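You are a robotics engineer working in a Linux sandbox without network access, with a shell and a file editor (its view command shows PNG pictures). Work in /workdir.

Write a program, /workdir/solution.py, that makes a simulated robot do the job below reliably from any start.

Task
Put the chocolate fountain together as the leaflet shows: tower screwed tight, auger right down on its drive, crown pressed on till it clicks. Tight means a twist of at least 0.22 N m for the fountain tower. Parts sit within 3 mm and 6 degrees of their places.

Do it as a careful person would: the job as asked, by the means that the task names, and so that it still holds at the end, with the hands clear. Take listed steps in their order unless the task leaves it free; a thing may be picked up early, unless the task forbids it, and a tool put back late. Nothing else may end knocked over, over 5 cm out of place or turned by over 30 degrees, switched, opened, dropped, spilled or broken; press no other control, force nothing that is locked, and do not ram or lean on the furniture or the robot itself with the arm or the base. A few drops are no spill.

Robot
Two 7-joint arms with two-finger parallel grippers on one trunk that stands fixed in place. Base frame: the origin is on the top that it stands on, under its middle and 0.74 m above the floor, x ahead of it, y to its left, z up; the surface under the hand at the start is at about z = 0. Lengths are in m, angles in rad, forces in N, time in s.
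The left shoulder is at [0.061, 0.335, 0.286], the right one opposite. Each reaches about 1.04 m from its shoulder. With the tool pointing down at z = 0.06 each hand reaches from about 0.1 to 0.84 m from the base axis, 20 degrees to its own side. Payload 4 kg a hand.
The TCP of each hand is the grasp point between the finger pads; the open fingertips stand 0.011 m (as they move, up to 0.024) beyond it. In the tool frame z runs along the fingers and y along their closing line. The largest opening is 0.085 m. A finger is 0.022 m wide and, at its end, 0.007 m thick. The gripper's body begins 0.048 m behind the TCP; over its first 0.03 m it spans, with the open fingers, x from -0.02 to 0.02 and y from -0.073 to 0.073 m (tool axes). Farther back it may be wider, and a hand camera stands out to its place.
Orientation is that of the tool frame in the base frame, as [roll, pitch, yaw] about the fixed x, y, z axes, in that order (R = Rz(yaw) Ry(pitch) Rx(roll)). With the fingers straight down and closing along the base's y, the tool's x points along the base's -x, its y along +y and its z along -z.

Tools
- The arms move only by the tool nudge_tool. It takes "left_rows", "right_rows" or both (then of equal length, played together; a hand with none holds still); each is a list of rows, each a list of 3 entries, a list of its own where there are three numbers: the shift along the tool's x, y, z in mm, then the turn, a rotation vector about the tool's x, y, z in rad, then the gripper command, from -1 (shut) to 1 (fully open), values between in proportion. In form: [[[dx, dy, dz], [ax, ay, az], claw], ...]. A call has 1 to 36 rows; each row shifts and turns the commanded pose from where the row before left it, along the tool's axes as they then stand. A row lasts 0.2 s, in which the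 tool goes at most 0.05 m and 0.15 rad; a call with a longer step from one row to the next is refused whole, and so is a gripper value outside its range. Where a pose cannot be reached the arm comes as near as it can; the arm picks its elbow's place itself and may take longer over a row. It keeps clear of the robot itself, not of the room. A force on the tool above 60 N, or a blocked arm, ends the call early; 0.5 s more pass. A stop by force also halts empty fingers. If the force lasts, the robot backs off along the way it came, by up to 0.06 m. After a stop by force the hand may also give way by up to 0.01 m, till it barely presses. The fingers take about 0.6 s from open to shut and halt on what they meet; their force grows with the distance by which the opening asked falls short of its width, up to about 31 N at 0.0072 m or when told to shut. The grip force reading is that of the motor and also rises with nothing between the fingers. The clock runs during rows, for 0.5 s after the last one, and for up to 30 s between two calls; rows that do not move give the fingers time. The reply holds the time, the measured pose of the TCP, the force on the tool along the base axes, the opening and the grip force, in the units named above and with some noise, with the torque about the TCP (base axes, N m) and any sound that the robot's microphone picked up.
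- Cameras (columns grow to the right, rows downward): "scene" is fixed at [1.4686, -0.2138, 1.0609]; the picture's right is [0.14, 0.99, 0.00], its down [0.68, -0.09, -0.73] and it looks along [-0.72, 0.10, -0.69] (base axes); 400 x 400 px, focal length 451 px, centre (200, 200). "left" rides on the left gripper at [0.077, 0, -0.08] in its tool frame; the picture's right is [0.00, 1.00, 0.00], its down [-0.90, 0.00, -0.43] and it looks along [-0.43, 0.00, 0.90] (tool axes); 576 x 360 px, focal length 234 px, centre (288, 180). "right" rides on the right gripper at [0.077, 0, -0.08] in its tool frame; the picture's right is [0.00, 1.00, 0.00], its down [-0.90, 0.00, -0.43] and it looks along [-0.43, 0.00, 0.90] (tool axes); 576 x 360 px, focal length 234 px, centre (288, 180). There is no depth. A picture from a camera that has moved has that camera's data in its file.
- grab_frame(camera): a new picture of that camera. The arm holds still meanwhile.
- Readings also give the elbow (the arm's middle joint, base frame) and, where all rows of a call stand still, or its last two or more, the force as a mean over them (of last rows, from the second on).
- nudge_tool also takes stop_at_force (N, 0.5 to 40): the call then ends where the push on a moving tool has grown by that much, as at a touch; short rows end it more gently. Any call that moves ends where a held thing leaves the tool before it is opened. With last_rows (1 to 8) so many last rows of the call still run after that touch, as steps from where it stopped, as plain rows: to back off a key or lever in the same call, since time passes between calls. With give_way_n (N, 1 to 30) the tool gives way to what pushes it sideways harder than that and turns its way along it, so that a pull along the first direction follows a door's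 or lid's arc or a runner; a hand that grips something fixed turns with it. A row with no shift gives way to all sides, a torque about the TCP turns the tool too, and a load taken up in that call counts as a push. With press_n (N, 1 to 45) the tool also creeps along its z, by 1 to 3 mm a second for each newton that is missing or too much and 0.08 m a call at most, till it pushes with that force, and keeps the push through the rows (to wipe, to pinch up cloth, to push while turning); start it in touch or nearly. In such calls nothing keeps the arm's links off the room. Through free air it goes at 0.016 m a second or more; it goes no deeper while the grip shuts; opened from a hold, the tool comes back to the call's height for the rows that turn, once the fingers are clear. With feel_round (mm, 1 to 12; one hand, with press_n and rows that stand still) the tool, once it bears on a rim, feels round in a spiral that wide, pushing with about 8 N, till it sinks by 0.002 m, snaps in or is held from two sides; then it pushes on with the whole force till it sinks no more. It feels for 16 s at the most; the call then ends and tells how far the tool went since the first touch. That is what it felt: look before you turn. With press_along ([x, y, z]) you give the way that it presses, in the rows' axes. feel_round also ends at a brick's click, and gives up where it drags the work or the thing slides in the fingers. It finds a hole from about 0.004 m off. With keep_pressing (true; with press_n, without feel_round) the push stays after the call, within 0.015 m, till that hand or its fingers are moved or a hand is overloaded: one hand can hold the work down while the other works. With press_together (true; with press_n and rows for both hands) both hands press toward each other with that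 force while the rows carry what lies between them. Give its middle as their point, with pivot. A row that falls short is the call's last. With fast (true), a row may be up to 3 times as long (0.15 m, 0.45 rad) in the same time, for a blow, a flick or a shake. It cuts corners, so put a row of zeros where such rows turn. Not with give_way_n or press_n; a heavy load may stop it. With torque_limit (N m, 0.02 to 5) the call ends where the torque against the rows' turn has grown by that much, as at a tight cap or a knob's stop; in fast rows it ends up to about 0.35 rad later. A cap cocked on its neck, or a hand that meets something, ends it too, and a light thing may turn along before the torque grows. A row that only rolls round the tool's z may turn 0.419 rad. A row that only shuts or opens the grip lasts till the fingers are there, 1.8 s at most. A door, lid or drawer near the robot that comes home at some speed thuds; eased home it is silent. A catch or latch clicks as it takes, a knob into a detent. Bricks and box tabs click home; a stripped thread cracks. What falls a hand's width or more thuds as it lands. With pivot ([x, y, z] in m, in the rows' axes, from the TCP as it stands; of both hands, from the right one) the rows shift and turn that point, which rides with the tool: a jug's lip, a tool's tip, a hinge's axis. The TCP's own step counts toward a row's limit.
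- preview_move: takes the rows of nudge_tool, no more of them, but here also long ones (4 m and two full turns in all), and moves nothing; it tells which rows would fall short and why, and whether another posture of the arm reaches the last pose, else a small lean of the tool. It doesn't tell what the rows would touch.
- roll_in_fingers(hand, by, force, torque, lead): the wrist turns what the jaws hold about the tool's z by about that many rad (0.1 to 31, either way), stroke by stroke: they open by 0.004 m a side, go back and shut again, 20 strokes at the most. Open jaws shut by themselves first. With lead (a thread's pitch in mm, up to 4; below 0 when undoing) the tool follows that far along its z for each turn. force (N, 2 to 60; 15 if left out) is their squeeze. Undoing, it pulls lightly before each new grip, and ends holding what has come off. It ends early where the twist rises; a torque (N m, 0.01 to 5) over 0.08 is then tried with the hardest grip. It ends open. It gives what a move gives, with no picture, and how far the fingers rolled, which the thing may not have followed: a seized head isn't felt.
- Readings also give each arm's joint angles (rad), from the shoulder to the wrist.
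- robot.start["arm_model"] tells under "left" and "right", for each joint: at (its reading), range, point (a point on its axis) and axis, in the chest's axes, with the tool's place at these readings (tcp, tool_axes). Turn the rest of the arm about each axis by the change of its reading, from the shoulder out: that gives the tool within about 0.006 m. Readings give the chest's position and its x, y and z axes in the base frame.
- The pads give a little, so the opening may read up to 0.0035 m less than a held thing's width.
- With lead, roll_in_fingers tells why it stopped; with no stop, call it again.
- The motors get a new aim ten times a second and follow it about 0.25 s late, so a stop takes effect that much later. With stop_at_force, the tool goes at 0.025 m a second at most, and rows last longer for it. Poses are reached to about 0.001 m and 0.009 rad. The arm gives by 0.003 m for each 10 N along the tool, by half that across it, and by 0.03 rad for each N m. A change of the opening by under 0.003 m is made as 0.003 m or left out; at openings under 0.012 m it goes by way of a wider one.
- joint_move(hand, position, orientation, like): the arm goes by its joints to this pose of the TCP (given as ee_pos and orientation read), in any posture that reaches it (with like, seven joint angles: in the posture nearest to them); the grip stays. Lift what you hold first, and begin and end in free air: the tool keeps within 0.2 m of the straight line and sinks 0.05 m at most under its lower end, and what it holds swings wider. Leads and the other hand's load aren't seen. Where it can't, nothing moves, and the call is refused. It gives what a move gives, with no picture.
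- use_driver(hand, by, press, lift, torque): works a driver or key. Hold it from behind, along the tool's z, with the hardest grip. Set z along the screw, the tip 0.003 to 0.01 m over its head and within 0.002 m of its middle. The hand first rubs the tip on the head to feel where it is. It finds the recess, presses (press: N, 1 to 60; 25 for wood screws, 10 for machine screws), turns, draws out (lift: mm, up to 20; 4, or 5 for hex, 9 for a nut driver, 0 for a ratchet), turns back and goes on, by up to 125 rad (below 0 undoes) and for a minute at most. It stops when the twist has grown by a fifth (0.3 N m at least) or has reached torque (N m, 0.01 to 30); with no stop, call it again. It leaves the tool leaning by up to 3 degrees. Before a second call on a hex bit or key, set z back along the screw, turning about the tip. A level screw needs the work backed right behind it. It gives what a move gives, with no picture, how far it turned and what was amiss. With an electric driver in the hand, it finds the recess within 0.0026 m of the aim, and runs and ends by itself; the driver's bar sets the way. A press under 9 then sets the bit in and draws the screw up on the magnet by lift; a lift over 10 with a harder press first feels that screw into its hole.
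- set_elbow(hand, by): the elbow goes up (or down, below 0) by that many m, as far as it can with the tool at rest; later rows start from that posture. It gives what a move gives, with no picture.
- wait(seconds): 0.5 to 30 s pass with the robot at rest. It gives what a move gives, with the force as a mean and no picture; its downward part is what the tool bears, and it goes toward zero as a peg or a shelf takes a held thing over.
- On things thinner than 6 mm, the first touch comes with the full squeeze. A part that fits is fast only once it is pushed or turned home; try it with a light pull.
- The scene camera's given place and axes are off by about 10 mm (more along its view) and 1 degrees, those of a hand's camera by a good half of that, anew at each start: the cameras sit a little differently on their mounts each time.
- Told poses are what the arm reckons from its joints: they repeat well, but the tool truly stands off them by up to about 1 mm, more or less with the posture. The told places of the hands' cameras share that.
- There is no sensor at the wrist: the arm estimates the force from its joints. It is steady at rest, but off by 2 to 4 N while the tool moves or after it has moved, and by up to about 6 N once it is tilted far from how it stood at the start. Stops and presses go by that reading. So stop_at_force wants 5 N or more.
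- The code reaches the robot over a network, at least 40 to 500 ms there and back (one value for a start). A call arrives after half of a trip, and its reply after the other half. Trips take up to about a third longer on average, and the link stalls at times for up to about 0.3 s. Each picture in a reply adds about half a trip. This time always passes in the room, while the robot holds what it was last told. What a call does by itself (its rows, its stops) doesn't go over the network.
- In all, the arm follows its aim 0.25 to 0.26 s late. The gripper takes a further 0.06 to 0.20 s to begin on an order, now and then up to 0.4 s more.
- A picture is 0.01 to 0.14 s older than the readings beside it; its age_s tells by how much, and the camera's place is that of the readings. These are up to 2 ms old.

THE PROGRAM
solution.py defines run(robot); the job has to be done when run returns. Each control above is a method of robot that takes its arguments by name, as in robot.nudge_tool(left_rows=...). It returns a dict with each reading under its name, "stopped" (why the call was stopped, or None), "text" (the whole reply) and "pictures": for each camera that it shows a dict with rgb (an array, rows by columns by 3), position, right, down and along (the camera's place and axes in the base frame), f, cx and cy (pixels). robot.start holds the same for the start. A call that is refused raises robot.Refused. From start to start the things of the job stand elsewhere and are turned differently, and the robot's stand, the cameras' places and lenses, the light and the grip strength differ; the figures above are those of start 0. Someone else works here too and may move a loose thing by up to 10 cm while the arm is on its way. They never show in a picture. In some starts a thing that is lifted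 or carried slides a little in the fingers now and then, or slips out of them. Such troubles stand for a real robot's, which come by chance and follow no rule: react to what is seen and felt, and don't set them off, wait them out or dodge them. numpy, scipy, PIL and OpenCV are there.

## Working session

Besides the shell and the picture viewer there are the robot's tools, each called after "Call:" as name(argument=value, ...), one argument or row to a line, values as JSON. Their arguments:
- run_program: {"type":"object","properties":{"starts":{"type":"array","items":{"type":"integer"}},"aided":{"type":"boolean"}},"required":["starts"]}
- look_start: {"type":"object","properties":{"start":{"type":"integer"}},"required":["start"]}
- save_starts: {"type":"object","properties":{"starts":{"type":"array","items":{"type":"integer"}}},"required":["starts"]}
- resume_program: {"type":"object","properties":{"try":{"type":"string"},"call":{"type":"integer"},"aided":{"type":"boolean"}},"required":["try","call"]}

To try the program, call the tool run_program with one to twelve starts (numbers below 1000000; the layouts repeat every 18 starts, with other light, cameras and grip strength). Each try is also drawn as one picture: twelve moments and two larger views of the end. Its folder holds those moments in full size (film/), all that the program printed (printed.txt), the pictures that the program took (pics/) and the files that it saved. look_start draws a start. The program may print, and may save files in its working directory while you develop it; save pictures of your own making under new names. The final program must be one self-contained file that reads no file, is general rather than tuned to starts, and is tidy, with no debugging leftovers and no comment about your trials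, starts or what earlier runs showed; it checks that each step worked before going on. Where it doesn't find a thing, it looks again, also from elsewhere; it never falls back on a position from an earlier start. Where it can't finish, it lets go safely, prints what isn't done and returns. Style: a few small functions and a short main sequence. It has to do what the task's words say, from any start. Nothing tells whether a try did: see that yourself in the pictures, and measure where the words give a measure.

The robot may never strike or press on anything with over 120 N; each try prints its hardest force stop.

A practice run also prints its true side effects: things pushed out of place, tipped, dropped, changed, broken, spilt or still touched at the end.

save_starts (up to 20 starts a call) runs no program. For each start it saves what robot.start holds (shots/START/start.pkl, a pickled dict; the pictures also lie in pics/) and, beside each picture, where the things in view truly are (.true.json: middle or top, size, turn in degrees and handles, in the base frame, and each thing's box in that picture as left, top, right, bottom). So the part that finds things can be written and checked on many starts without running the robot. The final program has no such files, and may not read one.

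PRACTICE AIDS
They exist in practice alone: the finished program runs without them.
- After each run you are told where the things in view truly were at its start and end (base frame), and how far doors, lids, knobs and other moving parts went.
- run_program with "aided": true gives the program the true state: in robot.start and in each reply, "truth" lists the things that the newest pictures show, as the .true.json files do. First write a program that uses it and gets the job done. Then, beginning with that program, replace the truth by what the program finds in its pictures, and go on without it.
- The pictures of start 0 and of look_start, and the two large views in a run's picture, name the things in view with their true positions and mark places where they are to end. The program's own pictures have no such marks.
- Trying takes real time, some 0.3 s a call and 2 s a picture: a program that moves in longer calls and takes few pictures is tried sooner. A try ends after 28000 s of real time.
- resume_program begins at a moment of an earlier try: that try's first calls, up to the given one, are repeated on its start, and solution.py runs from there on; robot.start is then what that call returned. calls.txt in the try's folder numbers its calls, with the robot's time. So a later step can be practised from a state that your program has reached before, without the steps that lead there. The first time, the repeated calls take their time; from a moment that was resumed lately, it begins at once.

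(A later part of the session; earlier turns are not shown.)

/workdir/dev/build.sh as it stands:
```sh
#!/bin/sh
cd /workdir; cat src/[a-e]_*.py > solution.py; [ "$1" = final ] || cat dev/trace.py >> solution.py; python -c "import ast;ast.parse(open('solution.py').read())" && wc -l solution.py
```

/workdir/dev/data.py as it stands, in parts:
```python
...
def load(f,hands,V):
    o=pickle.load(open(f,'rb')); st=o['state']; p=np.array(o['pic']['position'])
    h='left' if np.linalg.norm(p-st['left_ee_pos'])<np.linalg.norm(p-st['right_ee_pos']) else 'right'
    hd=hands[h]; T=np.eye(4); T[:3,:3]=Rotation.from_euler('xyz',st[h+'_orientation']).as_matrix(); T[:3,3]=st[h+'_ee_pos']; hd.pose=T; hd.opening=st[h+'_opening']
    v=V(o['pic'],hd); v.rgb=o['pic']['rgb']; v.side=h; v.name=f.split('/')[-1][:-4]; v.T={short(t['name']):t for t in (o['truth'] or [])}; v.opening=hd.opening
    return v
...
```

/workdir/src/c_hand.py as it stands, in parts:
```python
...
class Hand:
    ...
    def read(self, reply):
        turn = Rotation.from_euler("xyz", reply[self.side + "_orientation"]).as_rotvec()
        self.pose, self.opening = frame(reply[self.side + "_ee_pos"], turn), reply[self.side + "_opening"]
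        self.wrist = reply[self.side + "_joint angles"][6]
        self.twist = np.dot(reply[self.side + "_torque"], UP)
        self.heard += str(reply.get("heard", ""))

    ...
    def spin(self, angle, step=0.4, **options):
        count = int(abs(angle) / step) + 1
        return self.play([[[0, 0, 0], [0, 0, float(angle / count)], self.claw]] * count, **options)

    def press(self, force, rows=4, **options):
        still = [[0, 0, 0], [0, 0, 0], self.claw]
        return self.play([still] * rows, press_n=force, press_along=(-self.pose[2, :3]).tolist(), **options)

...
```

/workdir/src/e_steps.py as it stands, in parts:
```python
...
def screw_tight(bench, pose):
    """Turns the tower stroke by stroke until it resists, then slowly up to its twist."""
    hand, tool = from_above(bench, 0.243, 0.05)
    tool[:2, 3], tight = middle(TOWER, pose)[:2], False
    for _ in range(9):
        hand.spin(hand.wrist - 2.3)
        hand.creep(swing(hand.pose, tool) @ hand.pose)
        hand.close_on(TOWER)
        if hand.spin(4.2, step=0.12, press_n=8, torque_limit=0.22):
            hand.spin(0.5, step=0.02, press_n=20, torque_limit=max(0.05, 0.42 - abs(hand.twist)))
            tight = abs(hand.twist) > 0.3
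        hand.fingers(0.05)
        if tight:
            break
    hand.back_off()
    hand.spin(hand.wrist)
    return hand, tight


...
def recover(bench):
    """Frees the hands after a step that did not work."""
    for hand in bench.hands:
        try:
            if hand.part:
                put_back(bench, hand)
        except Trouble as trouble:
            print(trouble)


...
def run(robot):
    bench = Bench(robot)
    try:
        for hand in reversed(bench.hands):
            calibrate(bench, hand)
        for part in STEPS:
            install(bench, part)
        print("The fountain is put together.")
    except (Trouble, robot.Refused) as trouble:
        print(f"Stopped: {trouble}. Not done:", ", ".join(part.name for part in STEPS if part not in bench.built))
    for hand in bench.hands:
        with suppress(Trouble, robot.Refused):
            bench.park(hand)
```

```bash
cd /workdir; cat runs/012_start0/log.txt runs/012_start2/log.txt; cat runs/012_start0/calls.txt | cut -c1-300; python - <<'EOF'
import pickle,numpy as np
for s in range(0,18):
    st=pickle.load(open('shots/%d/start.pkl'%s,'rb')); print(s,st['left_ee_pos'],np.round(st['left_orientation'],1),st['right_ee_pos'],np.round(st['right_orientation'],1),st['left_joint angles'][6],st['right_joint angles'][6])
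print([j['range'] for j in st['arm_model']['right']['joints']] if 'joints' in st['arm_model']['right'] else st['arm_model']['right'])
EOF
```

```text
   3   #1 r 26 (417.4,-256.1,418.9) op85.1 q7=3.1 el0.58     
   4   #2 r 16 (416.1,-256.3,420.0) op85.1 q7=3.1 el0.58     
   8   #3 l 25 (395.9,303.5,419.3) op85.1 q7=3.1 el0.58     
   3   #1 r 26 (409.3,-277.4,419.2) op85.1 q7=3.1 el0.58     
   4   #2 r 16 (408.5,-276.7,419.3) op85.1 q7=3.1 el0.58     
   7   #3 l 27 (443.8,326.8,418.4) op85.1 q7=3.1 el0.58     
1 3.3 s nudge_tool
2 4.5 s nudge_tool
3 8.5 s nudge_tool
0 [0.4058, 0.2154, 0.362] [-3.1  0.   3.1] [0.4408, -0.1308, 0.319] [ 3.1  0.  -3.1] 2.794 2.431
1 [0.458, 0.293, 0.3614] [-3.1  0.  -3.1] [0.4445, -0.1177, 0.2968] [ 3.1  0.  -3.1] 2.569 2.414
2 [0.4717, 0.2708, 0.2786] [-3.1  0.  -3.1] [0.4274, -0.1695, 0.3007] [3.1 0.  3.1] 2.595 2.527
3 [0.5043, 0.3029, 0.2967] [-3.1  0.  -3.1] [0.4335, -0.1556, 0.2776] [ 3.1  0.  -3.1] 2.347 2.466
4 [0.5185, 0.3078, 0.2857] [-3.1  0.   3.1] [0.4538, -0.0739, 0.3665] [-3.1  0.   3.1] 2.48 2.464
5 [0.3659, 0.2792, 0.3738] [-3.1 -0.  -3.1] [0.4404, -0.1306, 0.3335] [ 3.1 -0.   3.1] 2.602 2.443
6 [0.4782, 0.2585, 0.3067] [-3.1  0.   3.1] [0.3585, -0.1156, 0.3774] [-3.1  0.  -3.1] 2.36 2.456
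7 [0.3914, 0.2412, 0.3223] [ 3.1  0.  -3.1] [0.4479, -0.1057, 0.2751] [3.1 0.  3.1] 2.623 2.403
8 [0.3861, 0.2505, 0.3157] [-3.1  0.  -3.1] [0.3725, -0.0519, 0.3381] [ 3.1  0.  -3.1] 2.255 2.386
9 [0.4201, 0.3451, 0.3536] [ 3.1  0.  -3.1] [0.3724, -0.0495, 0.3415] [-3.1  0.   3.1] 2.559 2.375
10 [0.4071, 0.4684, 0.2914] [ 3.1 -0.  -3.1] [0.3757, -0.0147, 0.2975] [-3.1  0.   3.1] -2.615 2.356
11 [0.4062, 0.4773, 0.3073] [-3.1  0.   3.1] [0.375, -0.026, 0.3581] [ 3.1  0.  -3.1] -2.466 2.382
12 [0.3656, 0.2786, 0.3766] [-3.1  0.  -3.1] [0.3747, -0.039, 0.3139] [3.1 0.  3.1] 2.683 2.367
13 [0.4221, 0.1825, 0.3323] [-3.1  0.  -3.1] [0.4259, -0.1741, 0.2887] [-3.1  0.   3.1] 2.649 2.48
14 [0.4563, 0.3721, 0.2712] [3.1 0.  3.1] [0.3644, -0.0909, 0.3524] [-3.1  0.  -3.1] -2.822 2.426
15 [0.4443, 0.3124, 0.3275] [-3.1  0.   3.1] [0.3732, -0.0502, 0.3225] [ 3.1 -0.   3.1] 2.59 2.368
16 [0.3902, 0.2429, 0.3588] [-3.1  0.   3.1] [0.4549, -0.0655, 0.3679] [ 3.1  0.  -3.1] 2.175 2.466
17 [0.4319, 0.3298, 0.3141] [3.1 0.  3.1] [0.3622, -0.1006, 0.3429] [ 3.1  0.  -3.1] 2.283 2.419
{'at': [0.33231, 0.18727, -0.38519, 1.5502, 0.07086, 1.41895, 2.41938], 'range': [[-3.05433, 3.05433], [-2.19911, 2.19911], [-3.05433, 3.05433], [0.03491, 2.53073], [-3.05433, 3.05433], [-2.04204, 2.04204], [-3.05433, 3.05433]], 'point': [[0.06, -0.33, -0.1283], [0.0618, -0.3351, 0.0], [0.1008, -0.3283, 0.2067], [0.1337, -0.3107, 0.4139], [0.2841, -0.1698, 0.3826], [0.3626, -0.1004, 0.3665], [0.3623, -0.1004, 0.199]], 'axis': [[0.0, 0.0, 1.0], [-0.3262, 0.9453, 0.0], [-0.1759, -0.0607, -0.9825], [-0.6513, 0.7556, 0.0699], [-0.7416, -0.6533, 0.1523], [-0.661, 0.7504, -0.0001], [0.0007, 0.0007, 1.0]], 'slides': [False, False, False, False, False, False, False], 'tcp': [0.3622, -0.1005, 0.057], 'tool_axes': [[-1.0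, 0.0, 0.0007], [0.0, 1.0, -0.0007], [-0.0007, -0.0007, -1.0]]}
```

```bash
cd /workdir; python - <<'EOF'
s=open('src/c_hand.py').read()
s=s.replace('''    def press(self, force''','''    def unwind(self):
        self.spin(self.wrist)

    def press(self, force''')
open('src/c_hand.py','w').write(s)
s=open('src/e_steps.py').read()
s=s.replace('''    hand.spin(hand.wrist)
''','''    hand.unwind()
''').replace('''    try:
        for hand in reversed(bench.hands):
''','''    try:
        for hand in bench.hands:
            hand.unwind()
        for hand in reversed(bench.hands):
''')
open('src/e_steps.py','w').write(s)
EOF
dev/build.sh
```

```text
1088 solution.py
```

Call:
run_program(
  starts=[0,2],
  aided=true,
)

```text
start 0: the program ran to its end; ended at 16 s after 29 calls; force stops 0; side effects: none; picture: runs/013_start0/film.png
truly, at the start (base frame, m): chocolate fountain base middle [0.433, -0.094, 0.051], turned 127.0 degrees; fountain basin middle [0.697, -0.305, 0.029], turned 166.0 degrees; fountain auger middle [0.11, 0.093, 0.093], turned 143.0 degrees; large fountain tier middle [0.363, 0.113, 0.027], turned 163.0 degrees; medium fountain tier middle [0.23, 0.248, 0.024], turned -90.0 degrees; small fountain tier middle [0.244, -0.025, 0.023], turned 71.0 degrees; fountain tower middle [0.181, 0.047, 0.088], turned 143.0 degrees; fountain crown middle [0.197, 0.115, 0.023], turned 143.0 degrees; basin board middle [0.64, -0.288, 0.004], turned 131.0 degrees; fountain parts board middle [0.245, 0.099, 0.011], turned 143.0 degrees; fountain leaflet middle [0.467, -0.501, 0.133], turned 142.0 degrees
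truly, at the end (base frame, m): chocolate fountain base middle [0.433, -0.094, 0.051], turned 127.0 degrees; fountain basin middle [0.697, -0.305, 0.029], turned 166.0 degrees; fountain auger middle [0.11, 0.093, 0.093], turned 143.0 degrees; large fountain tier middle [0.363, 0.113, 0.027], turned 163.0 degrees; medium fountain tier middle [0.23, 0.248, 0.024], turned -90.0 degrees; small fountain tier middle [0.244, -0.025, 0.023], turned 71.0 degrees; fountain tower middle [0.181, 0.047, 0.088], turned 143.0 degrees; fountain crown middle [0.197, 0.115, 0.023], turned 143.0 degrees; fountain leaflet middle [0.467, -0.501, 0.133], turned 142.0 degrees; fountain parts board middle [0.245, 0.099, 0.011], turned 143.0 degrees
Stopped: no hand reaches a place to look from. Not done: basin, tower, auger, large tier, medium tier, small tier, crown

start 2: the program ran to its end; ended at 14 s after 29 calls; force stops 0; side effects: none; picture: runs/013_start2/film.png
truly, at the start (base frame, m): chocolate fountain base middle [0.389, -0.141, 0.051], turned -139.0 degrees; fountain basin middle [0.606, -0.329, 0.029], turned 141.0 degrees; fountain auger middle [0.081, 0.081, 0.093], turned 135.0 degrees; large fountain tier middle [0.325, 0.062, 0.027], turned -34.0 degrees; medium fountain tier middle [0.26, 0.232, 0.022], turned 17.0 degrees; small fountain tier middle [0.223, -0.046, 0.023], turned 135.0 degrees; fountain tower middle [0.145, 0.025, 0.088], turned 135.0 degrees; fountain crown middle [0.17, 0.09, 0.023], turned 135.0 degrees; basin board middle [0.606, -0.329, 0.004], turned 141.0 degrees; fountain leaflet middle [0.394, -0.53, 0.133], turned 144.0 degrees; fountain parts board middle [0.216, 0.067, 0.011], turned 135.0 degrees
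truly, at the end (base frame, m): chocolate fountain base middle [0.389, -0.141, 0.051], turned -139.0 degrees; fountain basin middle [0.606, -0.329, 0.029], turned 141.0 degrees; fountain auger middle [0.081, 0.081, 0.093], turned 135.0 degrees; large fountain tier middle [0.325, 0.062, 0.027], turned -34.0 degrees; medium fountain tier middle [0.26, 0.232, 0.022], turned 17.0 degrees; small fountain tier middle [0.223, -0.046, 0.023], turned 135.0 degrees; fountain tower middle [0.145, 0.025, 0.088], turned 135.0 degrees; fountain crown middle [0.17, 0.09, 0.023], turned 135.0 degrees; fountain leaflet middle [0.394, -0.53, 0.133], turned 144.0 degrees; fountain parts board middle [0.216, 0.067, 0.011], turned 135.0 degrees
Stopped: no hand reaches a place to look from. Not done: basin, tower, auger, large tier, medium tier, small tier, crown
```

```bash
cd /workdir; head -8 runs/013_start0/log.txt; grep -rn "every row" runs/*/printed.txt | head -3 | cut -c1-300
```

```text
   3   #1 r 7 (440.2,-130.0,319.4) op85.1 q7=0.6 el0.67     
   7   #2 l 7 (404.9,215.1,361.7) op85.1 q7=3.1 el0.52     
  10   #3 r 13 (381.4,-461.0,419.9) op85.1 q7=0.3 el0.70     
  10   #4 preview l left hand would fall short: row 2, 3 (row 2: joint 6, 7 at its end (1 is at the shoulder); short by 0.264 m and 2.601 rad; another posture of the arm 
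  10   #5 preview l left hand would fall short: row 2, 3 (row 2: joint 6, 7 at its end (1 is at the shoulder); short by 0.204 m and 2.513 rad; another posture of the arm 
  10   #6 preview l left hand would fall short: row 2, 3 (row 2: joint 6, 7 at its end (1 is at the shoulder); short by 0.267 m and 2.705 rad; another posture of the arm 
  10   #7 preview l left hand would fall short: row 2, 3 (row 2: joint 6, 7 at its end (1 is at the shoulder); short by 0.208 m and 2.618 rad; another posture of the arm 
  10   #8 preview l left hand would fall short: row 2, 3 (row 2: joint 6, 7 at its end (1 is at the shoulder); short by 0.274 m and 2.531 rad; another posture of the arm 
runs/009_start3/printed.txt:6:{'stopped': None, 'text': 'every row is in reach', 'every row is in reach': '', 'truth': [{'name': 'chocolate fountain base', 'centre': [0.455, -0.093, 0.051], 'size': [0.15, 0.15, 0.101], 'yaw': 110.0, 'tilt': 0, 'foot_top_z': [0.0, 0.101]}, {'name': 'fountain basin', 
```

```bash
cd /workdir; python - <<'EOF'
import pickle,numpy as np
for s in (0,10,11):
  st=pickle.load(open('shots/%d/start.pkl'%s,'rb'))
  for h in ('left','right'):
    m=st['arm_model'][h]; print(s,h,m['axis'][6],m['axis'][0],np.array(m['tool_axes'])[2],m['at'],m['point'][1],st['chest position'])
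EOF
```

```text
0 left [-0.0003, 0.0, -1.0] [0.0, 0.0, -1.0] [-3.e-04  0.e+00 -1.e+00] [0.13771, 0.13125, -0.20769, 1.54287, 0.02705, 1.47044, 2.79462] [0.0607, 0.3353, 0.0] [-0.0002, -0.0001, 0.2858]
0 right [0.0003, 0.0004, 1.0] [0.0, 0.0, 1.0] [-3.e-04 -4.e-04 -1.e+00] [-0.00541, 0.3742, -0.70948, 1.45176, 0.244, 1.40569, 2.43194] [0.06, -0.3354, 0.0] [-0.0002, -0.0001, 0.2858]
10 left [-0.0012, -0.0001, -1.0] [0.0, 0.0, -1.0] [-1.2e-03 -1.0e-04 -1.0e+00] [0.15132, 0.196, 0.65014, 1.727, -0.12357, 1.26117, -2.61503] [0.0608, 0.3353, 0.0] [-0.0, -0.0001, 0.2857]
10 right [-0.0002, -0.0005, 1.0] [0.0, 0.0, 1.0] [ 2.e-04  5.e-04 -1.e+00] [0.77021, 0.34208, -0.01571, 1.47044, 0.00524, 1.32854, 2.35532] [0.0637, -0.3339, 0.0] [-0.0, -0.0001, 0.2857]
11 left [0.0006, 0.0006, -1.0] [0.0, 0.0, -1.0] [ 6.e-04  6.e-04 -1.e+00] [0.43371, 0.25168, 1.06779, 1.69, -0.22619, 1.33343, -2.46685] [0.0623, 0.3349, 0.0] [-0.0001, -0.0001, 0.2858]
11 right [-0.0011, -0.0018, 1.0] [0.0, 0.0, 1.0] [ 0.0011  0.0018 -1.    ] [0.7744, 0.29723, 0.01361, 1.33884, -0.00454, 1.50343, 2.3822] [0.0638, -0.3338, 0.0] [-0.0001, -0.0001, 0.2858]
```

```bash
cd /workdir; python - <<'EOF'
s=open('src/c_hand.py').read()
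s=s.replace('self.wrist = reply[self.side + "_joint angles"][6]','self.wrist = self.sign * reply[self.side + "_joint angles"][6]').replace('self.spin(self.wrist)','self.spin(-self.wrist)')
open('src/c_hand.py','w').write(s)
s=open('src/e_steps.py').read()
s=s.replace('hand.spin(hand.wrist - 2.3)','hand.spin(-2.3 - hand.wrist)')
open('src/e_steps.py','w').write(s)
EOF
dev/build.sh
```

```text
1088 solution.py
```

Call:
run_program(
  starts=[0],
  aided=true,
)

```text
start 0: the program ran to its end; ended at 762 s after 468 calls; force stops 0; side effects: none; picture: runs/014_start0/film.png
truly, at the start (base frame, m): chocolate fountain base middle [0.433, -0.094, 0.051], turned 127.0 degrees; fountain basin middle [0.697, -0.305, 0.029], turned 166.0 degrees; fountain auger middle [0.11, 0.093, 0.093], turned 143.0 degrees; large fountain tier middle [0.363, 0.113, 0.027], turned 163.0 degrees; medium fountain tier middle [0.23, 0.248, 0.024], turned -90.0 degrees; small fountain tier middle [0.244, -0.025, 0.023], turned 71.0 degrees; fountain tower middle [0.181, 0.047, 0.088], turned 143.0 degrees; fountain crown middle [0.197, 0.115, 0.023], turned 143.0 degrees; basin board middle [0.64, -0.288, 0.004], turned 131.0 degrees; fountain parts board middle [0.245, 0.099, 0.011], turned 143.0 degrees; fountain leaflet middle [0.467, -0.501, 0.133], turned 142.0 degrees
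truly, at the end (base frame, m): chocolate fountain base middle [0.428, -0.092, 0.051], turned 126.0 degrees; fountain basin middle [0.428, -0.091, 0.093], turned -176.0 degrees; fountain auger middle [0.428, -0.091, 0.175], turned 128.0 degrees; large fountain tier middle [0.428, -0.092, 0.131], turned 179.0 degrees; medium fountain tier middle [0.428, -0.092, 0.17], turned -135.0 degrees; small fountain tier middle [0.427, -0.091, 0.205], turned 41.0 degrees; fountain tower middle [0.428, -0.092, 0.156], turned 118.0 degrees; fountain crown middle [0.428, -0.092, 0.241], turned 128.0 degrees; fountain leaflet middle [0.467, -0.501, 0.133], turned 142.0 degrees
The fountain is put together.
```

```bash
cd /workdir; grep -v "^ *[0-9]* *#" runs/014_start0/log.txt | grep -v " look p" | cut -c1-170 | head -150
```

```text
  13 spot_base 0.89 (434.1,-94.0,-2.1) t0.8 [4.7s]
  20 spot_base 0.83 (432.2,-95.8,-2.4) t0.8 [0.0s]
  24 spot_base 0.82 (434.9,-95.0,-3.9) t1.2 [0.0s]
  29 spot_base 0.89 (432.0,-93.5,-2.7) t0.7 [0.0s]
  32 spot_base 0.83 (435.6,-94.3,-1.7) t0.8 [0.0s]
  35 spot_base 0.84 (432.2,-94.6,-1.1) t0.9 [0.0s]
  35 fit_mount left (-6.7,0.5,-2.1) (-3.0,13.5,17.1) ERR(0.5,0.0,-0.5) tt0 ['0.83', '0.82', '0.87', '0.81', '0.84'] [0.1s]
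  35 note large tier 0.77 (363.2,114.1,5.2) t0.9 ERR(-0.1,1.1,-3.3) tt0 [0.0s]
  35 note medium tier 0.58 (229.1,250.8,3.3) t5.5 ERR(-0.6,4.3,-4.3) tt8 [0.0s]
  35 note small tier 0.79 (242.2,-24.1,2.9) t1.4 ERR(-1.8,1.3,-5.6) tt0 [0.0s]
  35 note tower 0.69 (181.3,48.4,7.2) t0.4 ERR(0.6,0.9,-0.8) tt0 [0.0s]
  35 note crown 0.58 (194.5,117.9,0.4) t4.4 ERR(-3.2,3.8,-7.7) tt0 [0.0s]
  35 note large tier 0.57 (362.7,114.8,5.8) t0.6 ERR(-0.5,1.8,-2.7) tt0 [0.0s]
  35 note medium tier 0.56 (229.3,250.4,5.0) t4.5 ERR(-0.1,3.5,-2.6) tt8 [0.0s]
  35 note small tier 0.67 (243.4,-24.4,6.8) t1.1 ERR(-0.5,0.9,-1.7) tt0 [0.0s]
  35 note tower 0.78 (180.6,48.3,7.2) t0.7 ERR(0.4,0.7,-0.8) tt0 [0.0s]
  35 note crown 0.72 (194.2,119.5,3.5) t3.3 ERR(-3.1,5.3,-4.5) tt0 [0.0s]
  56 spot_base 0.86 (429.3,-89.9,-0.1) t0.7 [4.1s]
  63 spot_base 0.81 (430.2,-89.7,0.3) t0.3 [0.0s]
  66 spot_base 0.82 (429.6,-94.4,0.0) t0.2 [0.0s]
  72 spot_base 0.80 (435.8,-90.2,0.2) t0.4 [0.0s]
  76 spot_base 0.79 (431.7,-89.9,-1.8) t1.3 [0.0s]
  78 spot_base 0.79 (426.7,-92.5,0.4) t0.6 [0.0s]
  81 spot_base 0.91 (429.8,-89.1,-0.1) t0.3 [0.0s]
  81 fit_mount right (5.4,1.0,0.3) (3.8,-6.2,14.3) ERR(-0.2,0.7,-0.5) tt0 ['0.80', '0.82', '0.81', '0.77', '0.78', '0.89'] [0.1s]
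  81 note basin 0.26 (28.8,55.0,4.3) t1.8 ERR(-668.6,359.5,-4.2) tt0 [0.0s]
  81 note large tier 0.70 (361.7,114.3,4.4) t0.8 ERR(-1.5,1.5,-4.1) tt0 [0.0s]
  81 note medium tier 0.62 (227.7,249.3,2.8) t5.9 ERR(-2.0,3.0,-4.7) tt8 [0.0s]
  81 note small tier 0.74 (240.4,-25.1,2.0) t1.6 ERR(-3.4,0.2,-6.5) tt0 [0.0s]
  81 note tower 0.67 (179.6,48.0,6.2) t0.8 ERR(-0.5,0.6,-1.8) tt0 [0.0s]
  81 note auger 0.25 (212.6,72.3,5.2) t1.3 ERR(103.7,-19.1,-2.8) tt0 [0.0s]
  81 note crown 0.56 (194.1,116.5,0.3) t5.4 ERR(-4.3,2.0,-7.7) tt0 [0.0s]
  81 note basin 0.59 (697.3,-305.1,6.8) t0.1 ERR(0.3,-0.1,-1.7) tt0 [0.0s]
  81 note large tier 0.32 (429.4,-386.4,4.0) t1.6 ERR(66.2,-499.0,-4.5) tt0 [0.0s]
  81 note medium tier 0.32 (199.8,115.2,4.5) t2.1 ERR(-30.7,-133.1,-3.0) tt8 [0.0s]
  81 note small tier 0.70 (240.7,-24.1,3.8) t0.6 ERR(-3.3,1.1,-4.7) tt0 [0.0s]
  81 note tower 0.69 (179.0,48.4,5.5) t0.5 ERR(-1.4,1.0,-2.5) tt0 [0.0s]
  81 note crown 0.60 (195.6,116.0,5.7) t1.7 ERR(-1.0,0.9,-2.3) tt0 [0.0s]
  81 choose_grip basin right lean 18 x-head 43 [0.1s]
  99 close_look (695.7,-304.3,7.2) t0.1 ERR(-1.3,0.7,-1.3) tt0 sup0.82,0.51 [0.5s]
 104    MOVED basin [0.697, -0.305, 0.029] [0.702, -0.301, 0.03] t 1
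 109 measure_held (8.6,73.2,69.0) ax(1.8,30.8,-95.1) ERR(-0.1,1.2,-0.4) tt1 sup0.69,0.69 [1.3s]
 109 track_fountain moved 0.1 (432.9,-93.3) ERR(-0.1,0.7,-0.5) tt0 sup0.84 [0.0s]
 113 measure_held (8.3,73.0,69.1) ax(1.8,30.7,-95.1) ERR(-0.1,0.8,-0.3) tt0 sup0.71,0.71 [1.3s]
 119 lower True (433.2,-92.7,71.5) t0.3 [0.0s]
 122 inspect basin (433.3,-92.3,71.8) t0.2 ERR(-0.7,0.7,-0.7) tt0 sup0.66,0.34 [0.5s]
 122 install basin DONE [0.072, 0.113] [3.8s]
 122 choose_grip tower right lean 0 x-head 67 [0.2s]
 127 close_look (181.3,47.9,9.1) t0.3 ERR(0.5,1.2,1.1) tt0 sup0.64,0.48 [0.5s]
 129 close_look (181.1,47.3,7.7) t0.1 ERR(0.1,0.5,-0.3) tt0 sup0.60,0.47 [0.5s]
 139 measure_held (0.6,-0.1,158.1) ax(-0.1,-0.4,-100.0) ERR(-0.7,0.5,-0.5) tt1 sup0.58,0.58 [0.7s]
 139 track_fountain moved 0.1 (432.8,-93.3) ERR(-0.2,0.7,-0.5) tt0 sup0.62 [0.0s]
 142 measure_held (0.2,-0.2,158.2) ax(0.2,-0.6,-100.0) ERR(-0.3,1.3,-1.0) tt0 sup0.66,0.66 [0.8s]
 148 lower True (432.1,-93.3,84.4) t0.4 [0.0s]
 150 track_fountain moved 0.7 (432.9,-92.6) ERR(-0.1,1.4,-0.5) tt0 sup0.52 [0.0s]
 150 inspect tower (432.4,-93.3,84.6) t0.2 ERR(-0.5,0.9,-0.4) tt0 sup0.65 [0.4s]
 154 track_fountain moved 0.3 (433.2,-92.4) ERR(0.2,1.6,-0.5) tt0 sup0.47 [0.0s]
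 271 track_fountain moved 0.9 (432.4,-92.0) ERR(-0.6,1.0,-0.5) tt0 sup0.52 [0.0s]
 271 inspect tower (432.1,-92.6,75.6) t0.1 ERR(-1.0,0.5,-0.4) tt0 sup0.66 [0.3s]
 276 track_fountain moved 0.4 (432.5,-91.6) ERR(-0.5,1.4,-0.5) tt0 sup0.52 [0.0s]
 346 track_fountain moved 1.8 (430.8,-92.0) ERR(-0.2,1.0,-0.5) tt0 sup0.53 [0.0s]
 346 inspect tower (430.2,-92.6,75.5) t0.1 ERR(-0.7,0.6,-0.5) tt0 sup0.67 [0.4s]
 350 track_fountain moved 0.6 (430.9,-91.4) ERR(-0.1,1.6,-0.5) tt0 sup0.52 [0.0s]
 422 track_fountain moved 1.4 (429.6,-91.0) ERR(-0.4,1.0,-0.5) tt0 sup0.53 [0.0s]
 422 inspect tower (429.1,-91.5,75.7) t0.1 ERR(-0.9,0.6,-0.3) tt0 sup0.69 [0.3s]
 426 track_fountain moved 0.2 (429.4,-91.0) ERR(-0.6,1.0,-0.5) tt0 sup0.52 [0.0s]
 496 track_fountain moved 1.5 (428.0,-90.4) ERR(-0.0,1.6,-0.5) tt0 sup0.53 [0.0s]
 496 inspect tower (427.6,-91.0,75.7) t0.2 ERR(-0.4,1.2,-0.3) tt0 sup0.64 [0.3s]
 500 track_fountain moved 0.2 (428.0,-90.2) ERR(0.0,1.8,-0.5) tt0 sup0.50 [0.0s]
 522 track_fountain moved 0.3 (427.7,-90.2) ERR(-0.3,1.8,-0.5) tt0 sup0.52 [0.0s]
 522 inspect tower (427.3,-90.9,75.4) t0.1 ERR(-0.8,1.3,-0.6) tt0 sup0.68 [0.3s]
 522 install tower DONE [0.076, 0.236] [7.1s]
 532 note large tier 0.84 (363.0,112.8,7.0) t0.2 ERR(0.0,-0.2,-1.5) tt0 [0.0s]
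 532 note medium tier 0.75 (229.6,249.2,3.5) t5.8 ERR(0.3,2.7,-4.1) tt8 [0.0s]
 532 note small tier 0.58 (243.8,-25.3,5.1) t3.7 ERR(-0.5,-1.1,-3.5) tt0 [0.0s]
 532 note auger 0.57 (112.8,93.5,2.5) t1.9 ERR(0.3,1.5,-5.6) tt0 [0.0s]
 532 note crown 0.62 (196.6,116.3,1.1) t2.9 ERR(-0.7,1.9,-6.9) tt0 [0.0s]
 541 choose_grip auger right lean 2 x-head 83 [0.2s]
 548 close_look (110.1,96.2,-4.4) t3.3 ERR(-0.6,-1.7,-12.6) tt0 sup0.64,0.63 [1.1s]
 550 close_look (110.2,95.6,-4.9) t2.6 ERR(-0.6,-1.1,-13.0) tt0 sup0.58,0.57 [1.1s]
 561 measure_held (-3.7,-1.5,168.0) ax(6.8,0.8,-99.8) ERR(-0.4,0.0,-0.9) tt3 sup0.60,0.59 [2.5s]
 561 track_fountain moved 1.2 (426.5,-90.5) ERR(-1.5,1.5,-0.5) tt0 sup0.63 [0.0s]
 566 measure_held (-3.7,-1.8,168.0) ax(6.4,0.9,-99.8) ERR(-0.5,-0.1,-0.6) tt1 sup0.53,0.53 [2.4s]
 578 lower True (426.3,-91.4,92.6) t0.5 [0.0s]
 581 track_fountain moved 0.7 (427.1,-91.0) ERR(-0.9,1.0,-0.5) tt0 sup0.61 [0.0s]
 581 inspect auger (428.4,-88.7,91.3) t0.2 ERR(0.4,2.1,1.3) tt0 sup0.73 [0.3s]
 581 install auger DONE [0.09, 0.26] [12.7s]
 586 choose_grip large tier left lean 68 x-head -112 [0.1s]
 594 close_look (363.6,112.3,8.4) t0.2 ERR(0.5,-0.8,-0.1) tt0 sup0.88,0.88 [0.4s]
 603 measure_held (-36.4,-1.3,26.9) ax(92.0,0.9,-39.2) ERR(0.7,-1.4,0.5) tt0 sup0.84,0.84 [0.4s]
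 603 track_fountain moved 0.9 (427.2,-91.9) ERR(-0.8,0.1,-0.5) tt0 sup0.70 [0.0s]
 607 measure_held (-36.9,-1.5,26.6) ax(91.9,0.7,-39.3) ERR(1.1,-0.5,0.5) tt1 sup0.78,0.78 [0.4s]
 622 lower True (428.8,-92.7,111.5) t0.6 [0.0s]
 624 track_fountain moved 1.2 (428.2,-91.2) ERR(0.2,0.8,-0.5) tt0 sup0.49 [0.0s]
 624 inspect large tier (428.6,-92.1,112.7) t0.1 ERR(0.6,-0.1,0.2) tt0 sup0.51,0.47 [0.5s]
 624 install large tier DONE [0.112, 0.149] [2.0s]
 631 choose_grip medium tier right lean 63 x-head 42 [0.1s]
 640 close_look (229.4,247.1,7.2) t8.2 ERR(-0.2,1.4,-0.4) tt8 sup0.82,0.81 [0.4s]
 642 close_look (229.4,246.9,6.9) t8.2 ERR(-0.2,1.3,-0.8) tt8 sup0.79,0.79 [0.4s]
 652 measure_held (-32.7,-1.2,21.4) ax(92.8,0.1,-37.3) ERR(0.0,1.0,0.9) tt1 sup0.74,0.72 [0.4s]
 652 track_fountain moved 1.2 (427.2,-90.6) ERR(-0.8,1.4,-0.5) tt0 sup0.65 [0.0s]
 656 measure_held (-32.2,-1.7,21.2) ax(93.1,1.8,-36.4) ERR(-0.6,1.1,0.8) tt1 sup0.64,0.64 [0.4s]
 664 lower True (427.7,-90.4,154.0) t0.3 [0.0s]
 667 track_fountain moved 0.5 (427.7,-90.7) ERR(-0.3,1.3,-0.5) tt0 sup0.45 [0.0s]
 667 inspect medium tier (427.7,-91.2,152.6) t0.9 ERR(-0.2,1.0,-0.9) tt0 sup0.51,0.37 [0.4s]
 667 install medium tier DONE [0.153, 0.186] [2.3s]
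 672 choose_grip small tier left lean 70 x-head 2 [0.1s]
 680 close_look (244.5,-24.4,8.2) t0.7 ERR(0.7,0.6,-0.3) tt0 sup0.85,0.85 [0.4s]
 682 close_look (244.7,-24.5,8.2) t0.6 ERR(0.8,0.5,-0.3) tt0 sup0.84,0.84 [0.4s]
 692 measure_held (-29.2,-0.8,20.9) ax(92.0,-0.6,-39.1) ERR(0.9,0.6,0.5) tt0 sup0.77,0.77 [0.4s]
 692 track_fountain moved 2.2 (429.0,-92.5) ERR(1.0,-0.5,-0.5) tt0 sup0.65 [0.1s]
 696 measure_held (-29.7,-0.7,20.6) ax(92.5,-0.2,-38.1) ERR(0.9,0.3,0.7) tt0 sup0.74,0.74 [0.4s]
 707 lower True (428.7,-91.6,190.3) t1.8 [0.0s]
 709 track_fountain moved 0.5 (428.6,-92.1) ERR(0.6,-0.1,-0.5) tt0 sup0.42 [0.1s]
 709 inspect small tier (427.3,-91.7,189.5) t2.1 ERR(0.8,-0.6,-1.0) tt0 sup0.48,0.47 [0.5s]
 709 install small tier DONE [0.19, 0.219] [2.4s]
 715 choose_grip crown right lean 3 x-head 69 [0.2s]
 722 close_look (196.5,114.4,6.3) t1.4 ERR(-0.5,-0.2,-1.7) tt0 sup0.52,0.50 [0.5s]
 724 close_look (196.2,112.8,3.8) t3.2 ERR(-1.5,-1.8,-4.2) tt0 sup0.52,0.52 [0.5s]
 726 close_look (196.5,113.0,4.1) t2.9 ERR(-1.2,-1.7,-3.9) tt0 sup0.53,0.52 [0.5s]
 737 measure_held (2.9,-2.1,31.2) ax(-0.6,5.0,-99.9) ERR(0.1,1.0,0.1) tt3 sup0.64,0.63 [0.5s]
 737 track_fountain moved 2.2 (426.8,-90.8) ERR(-1.2,1.2,-0.5) tt0 sup0.68 [0.1s]
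 740 measure_held (3.0,-2.4,31.1) ax(-0.6,4.7,-99.9) ERR(-0.0,2.0,0.7) tt0 sup0.58,0.58 [0.5s]
 745 lower True (427.3,-90.4,227.7) t0.1 [0.0s]
 748 track_fountain moved 0.5 (427.0,-91.3) ERR(-1.0,0.7,-0.5) tt0 sup0.57 [0.1s]
 748 inspect crown (427.2,-90.7,227.2) t0.8 ERR(0.1,1.1,0.2) tt0 sup0.55,0.54 [0.6s]
 752 track_fountain moved 0.4 (427.2,-91.0) ERR(-0.8,1.0,-0.5) tt0 sup0.59 [0.1s]
 758 track_fountain moved 0.4 (426.8,-91.0) ERR(-1.2,1.0,-0.5) tt0 sup0.57 [0.1s]
 758 inspect crown (427.9,-90.3,227.5) t0.9 ERR(-0.3,1.8,1.5) tt0 sup0.50,0.49 [0.6s]
 758 install crown DONE [0.226, 0.256] [4.4s]
```

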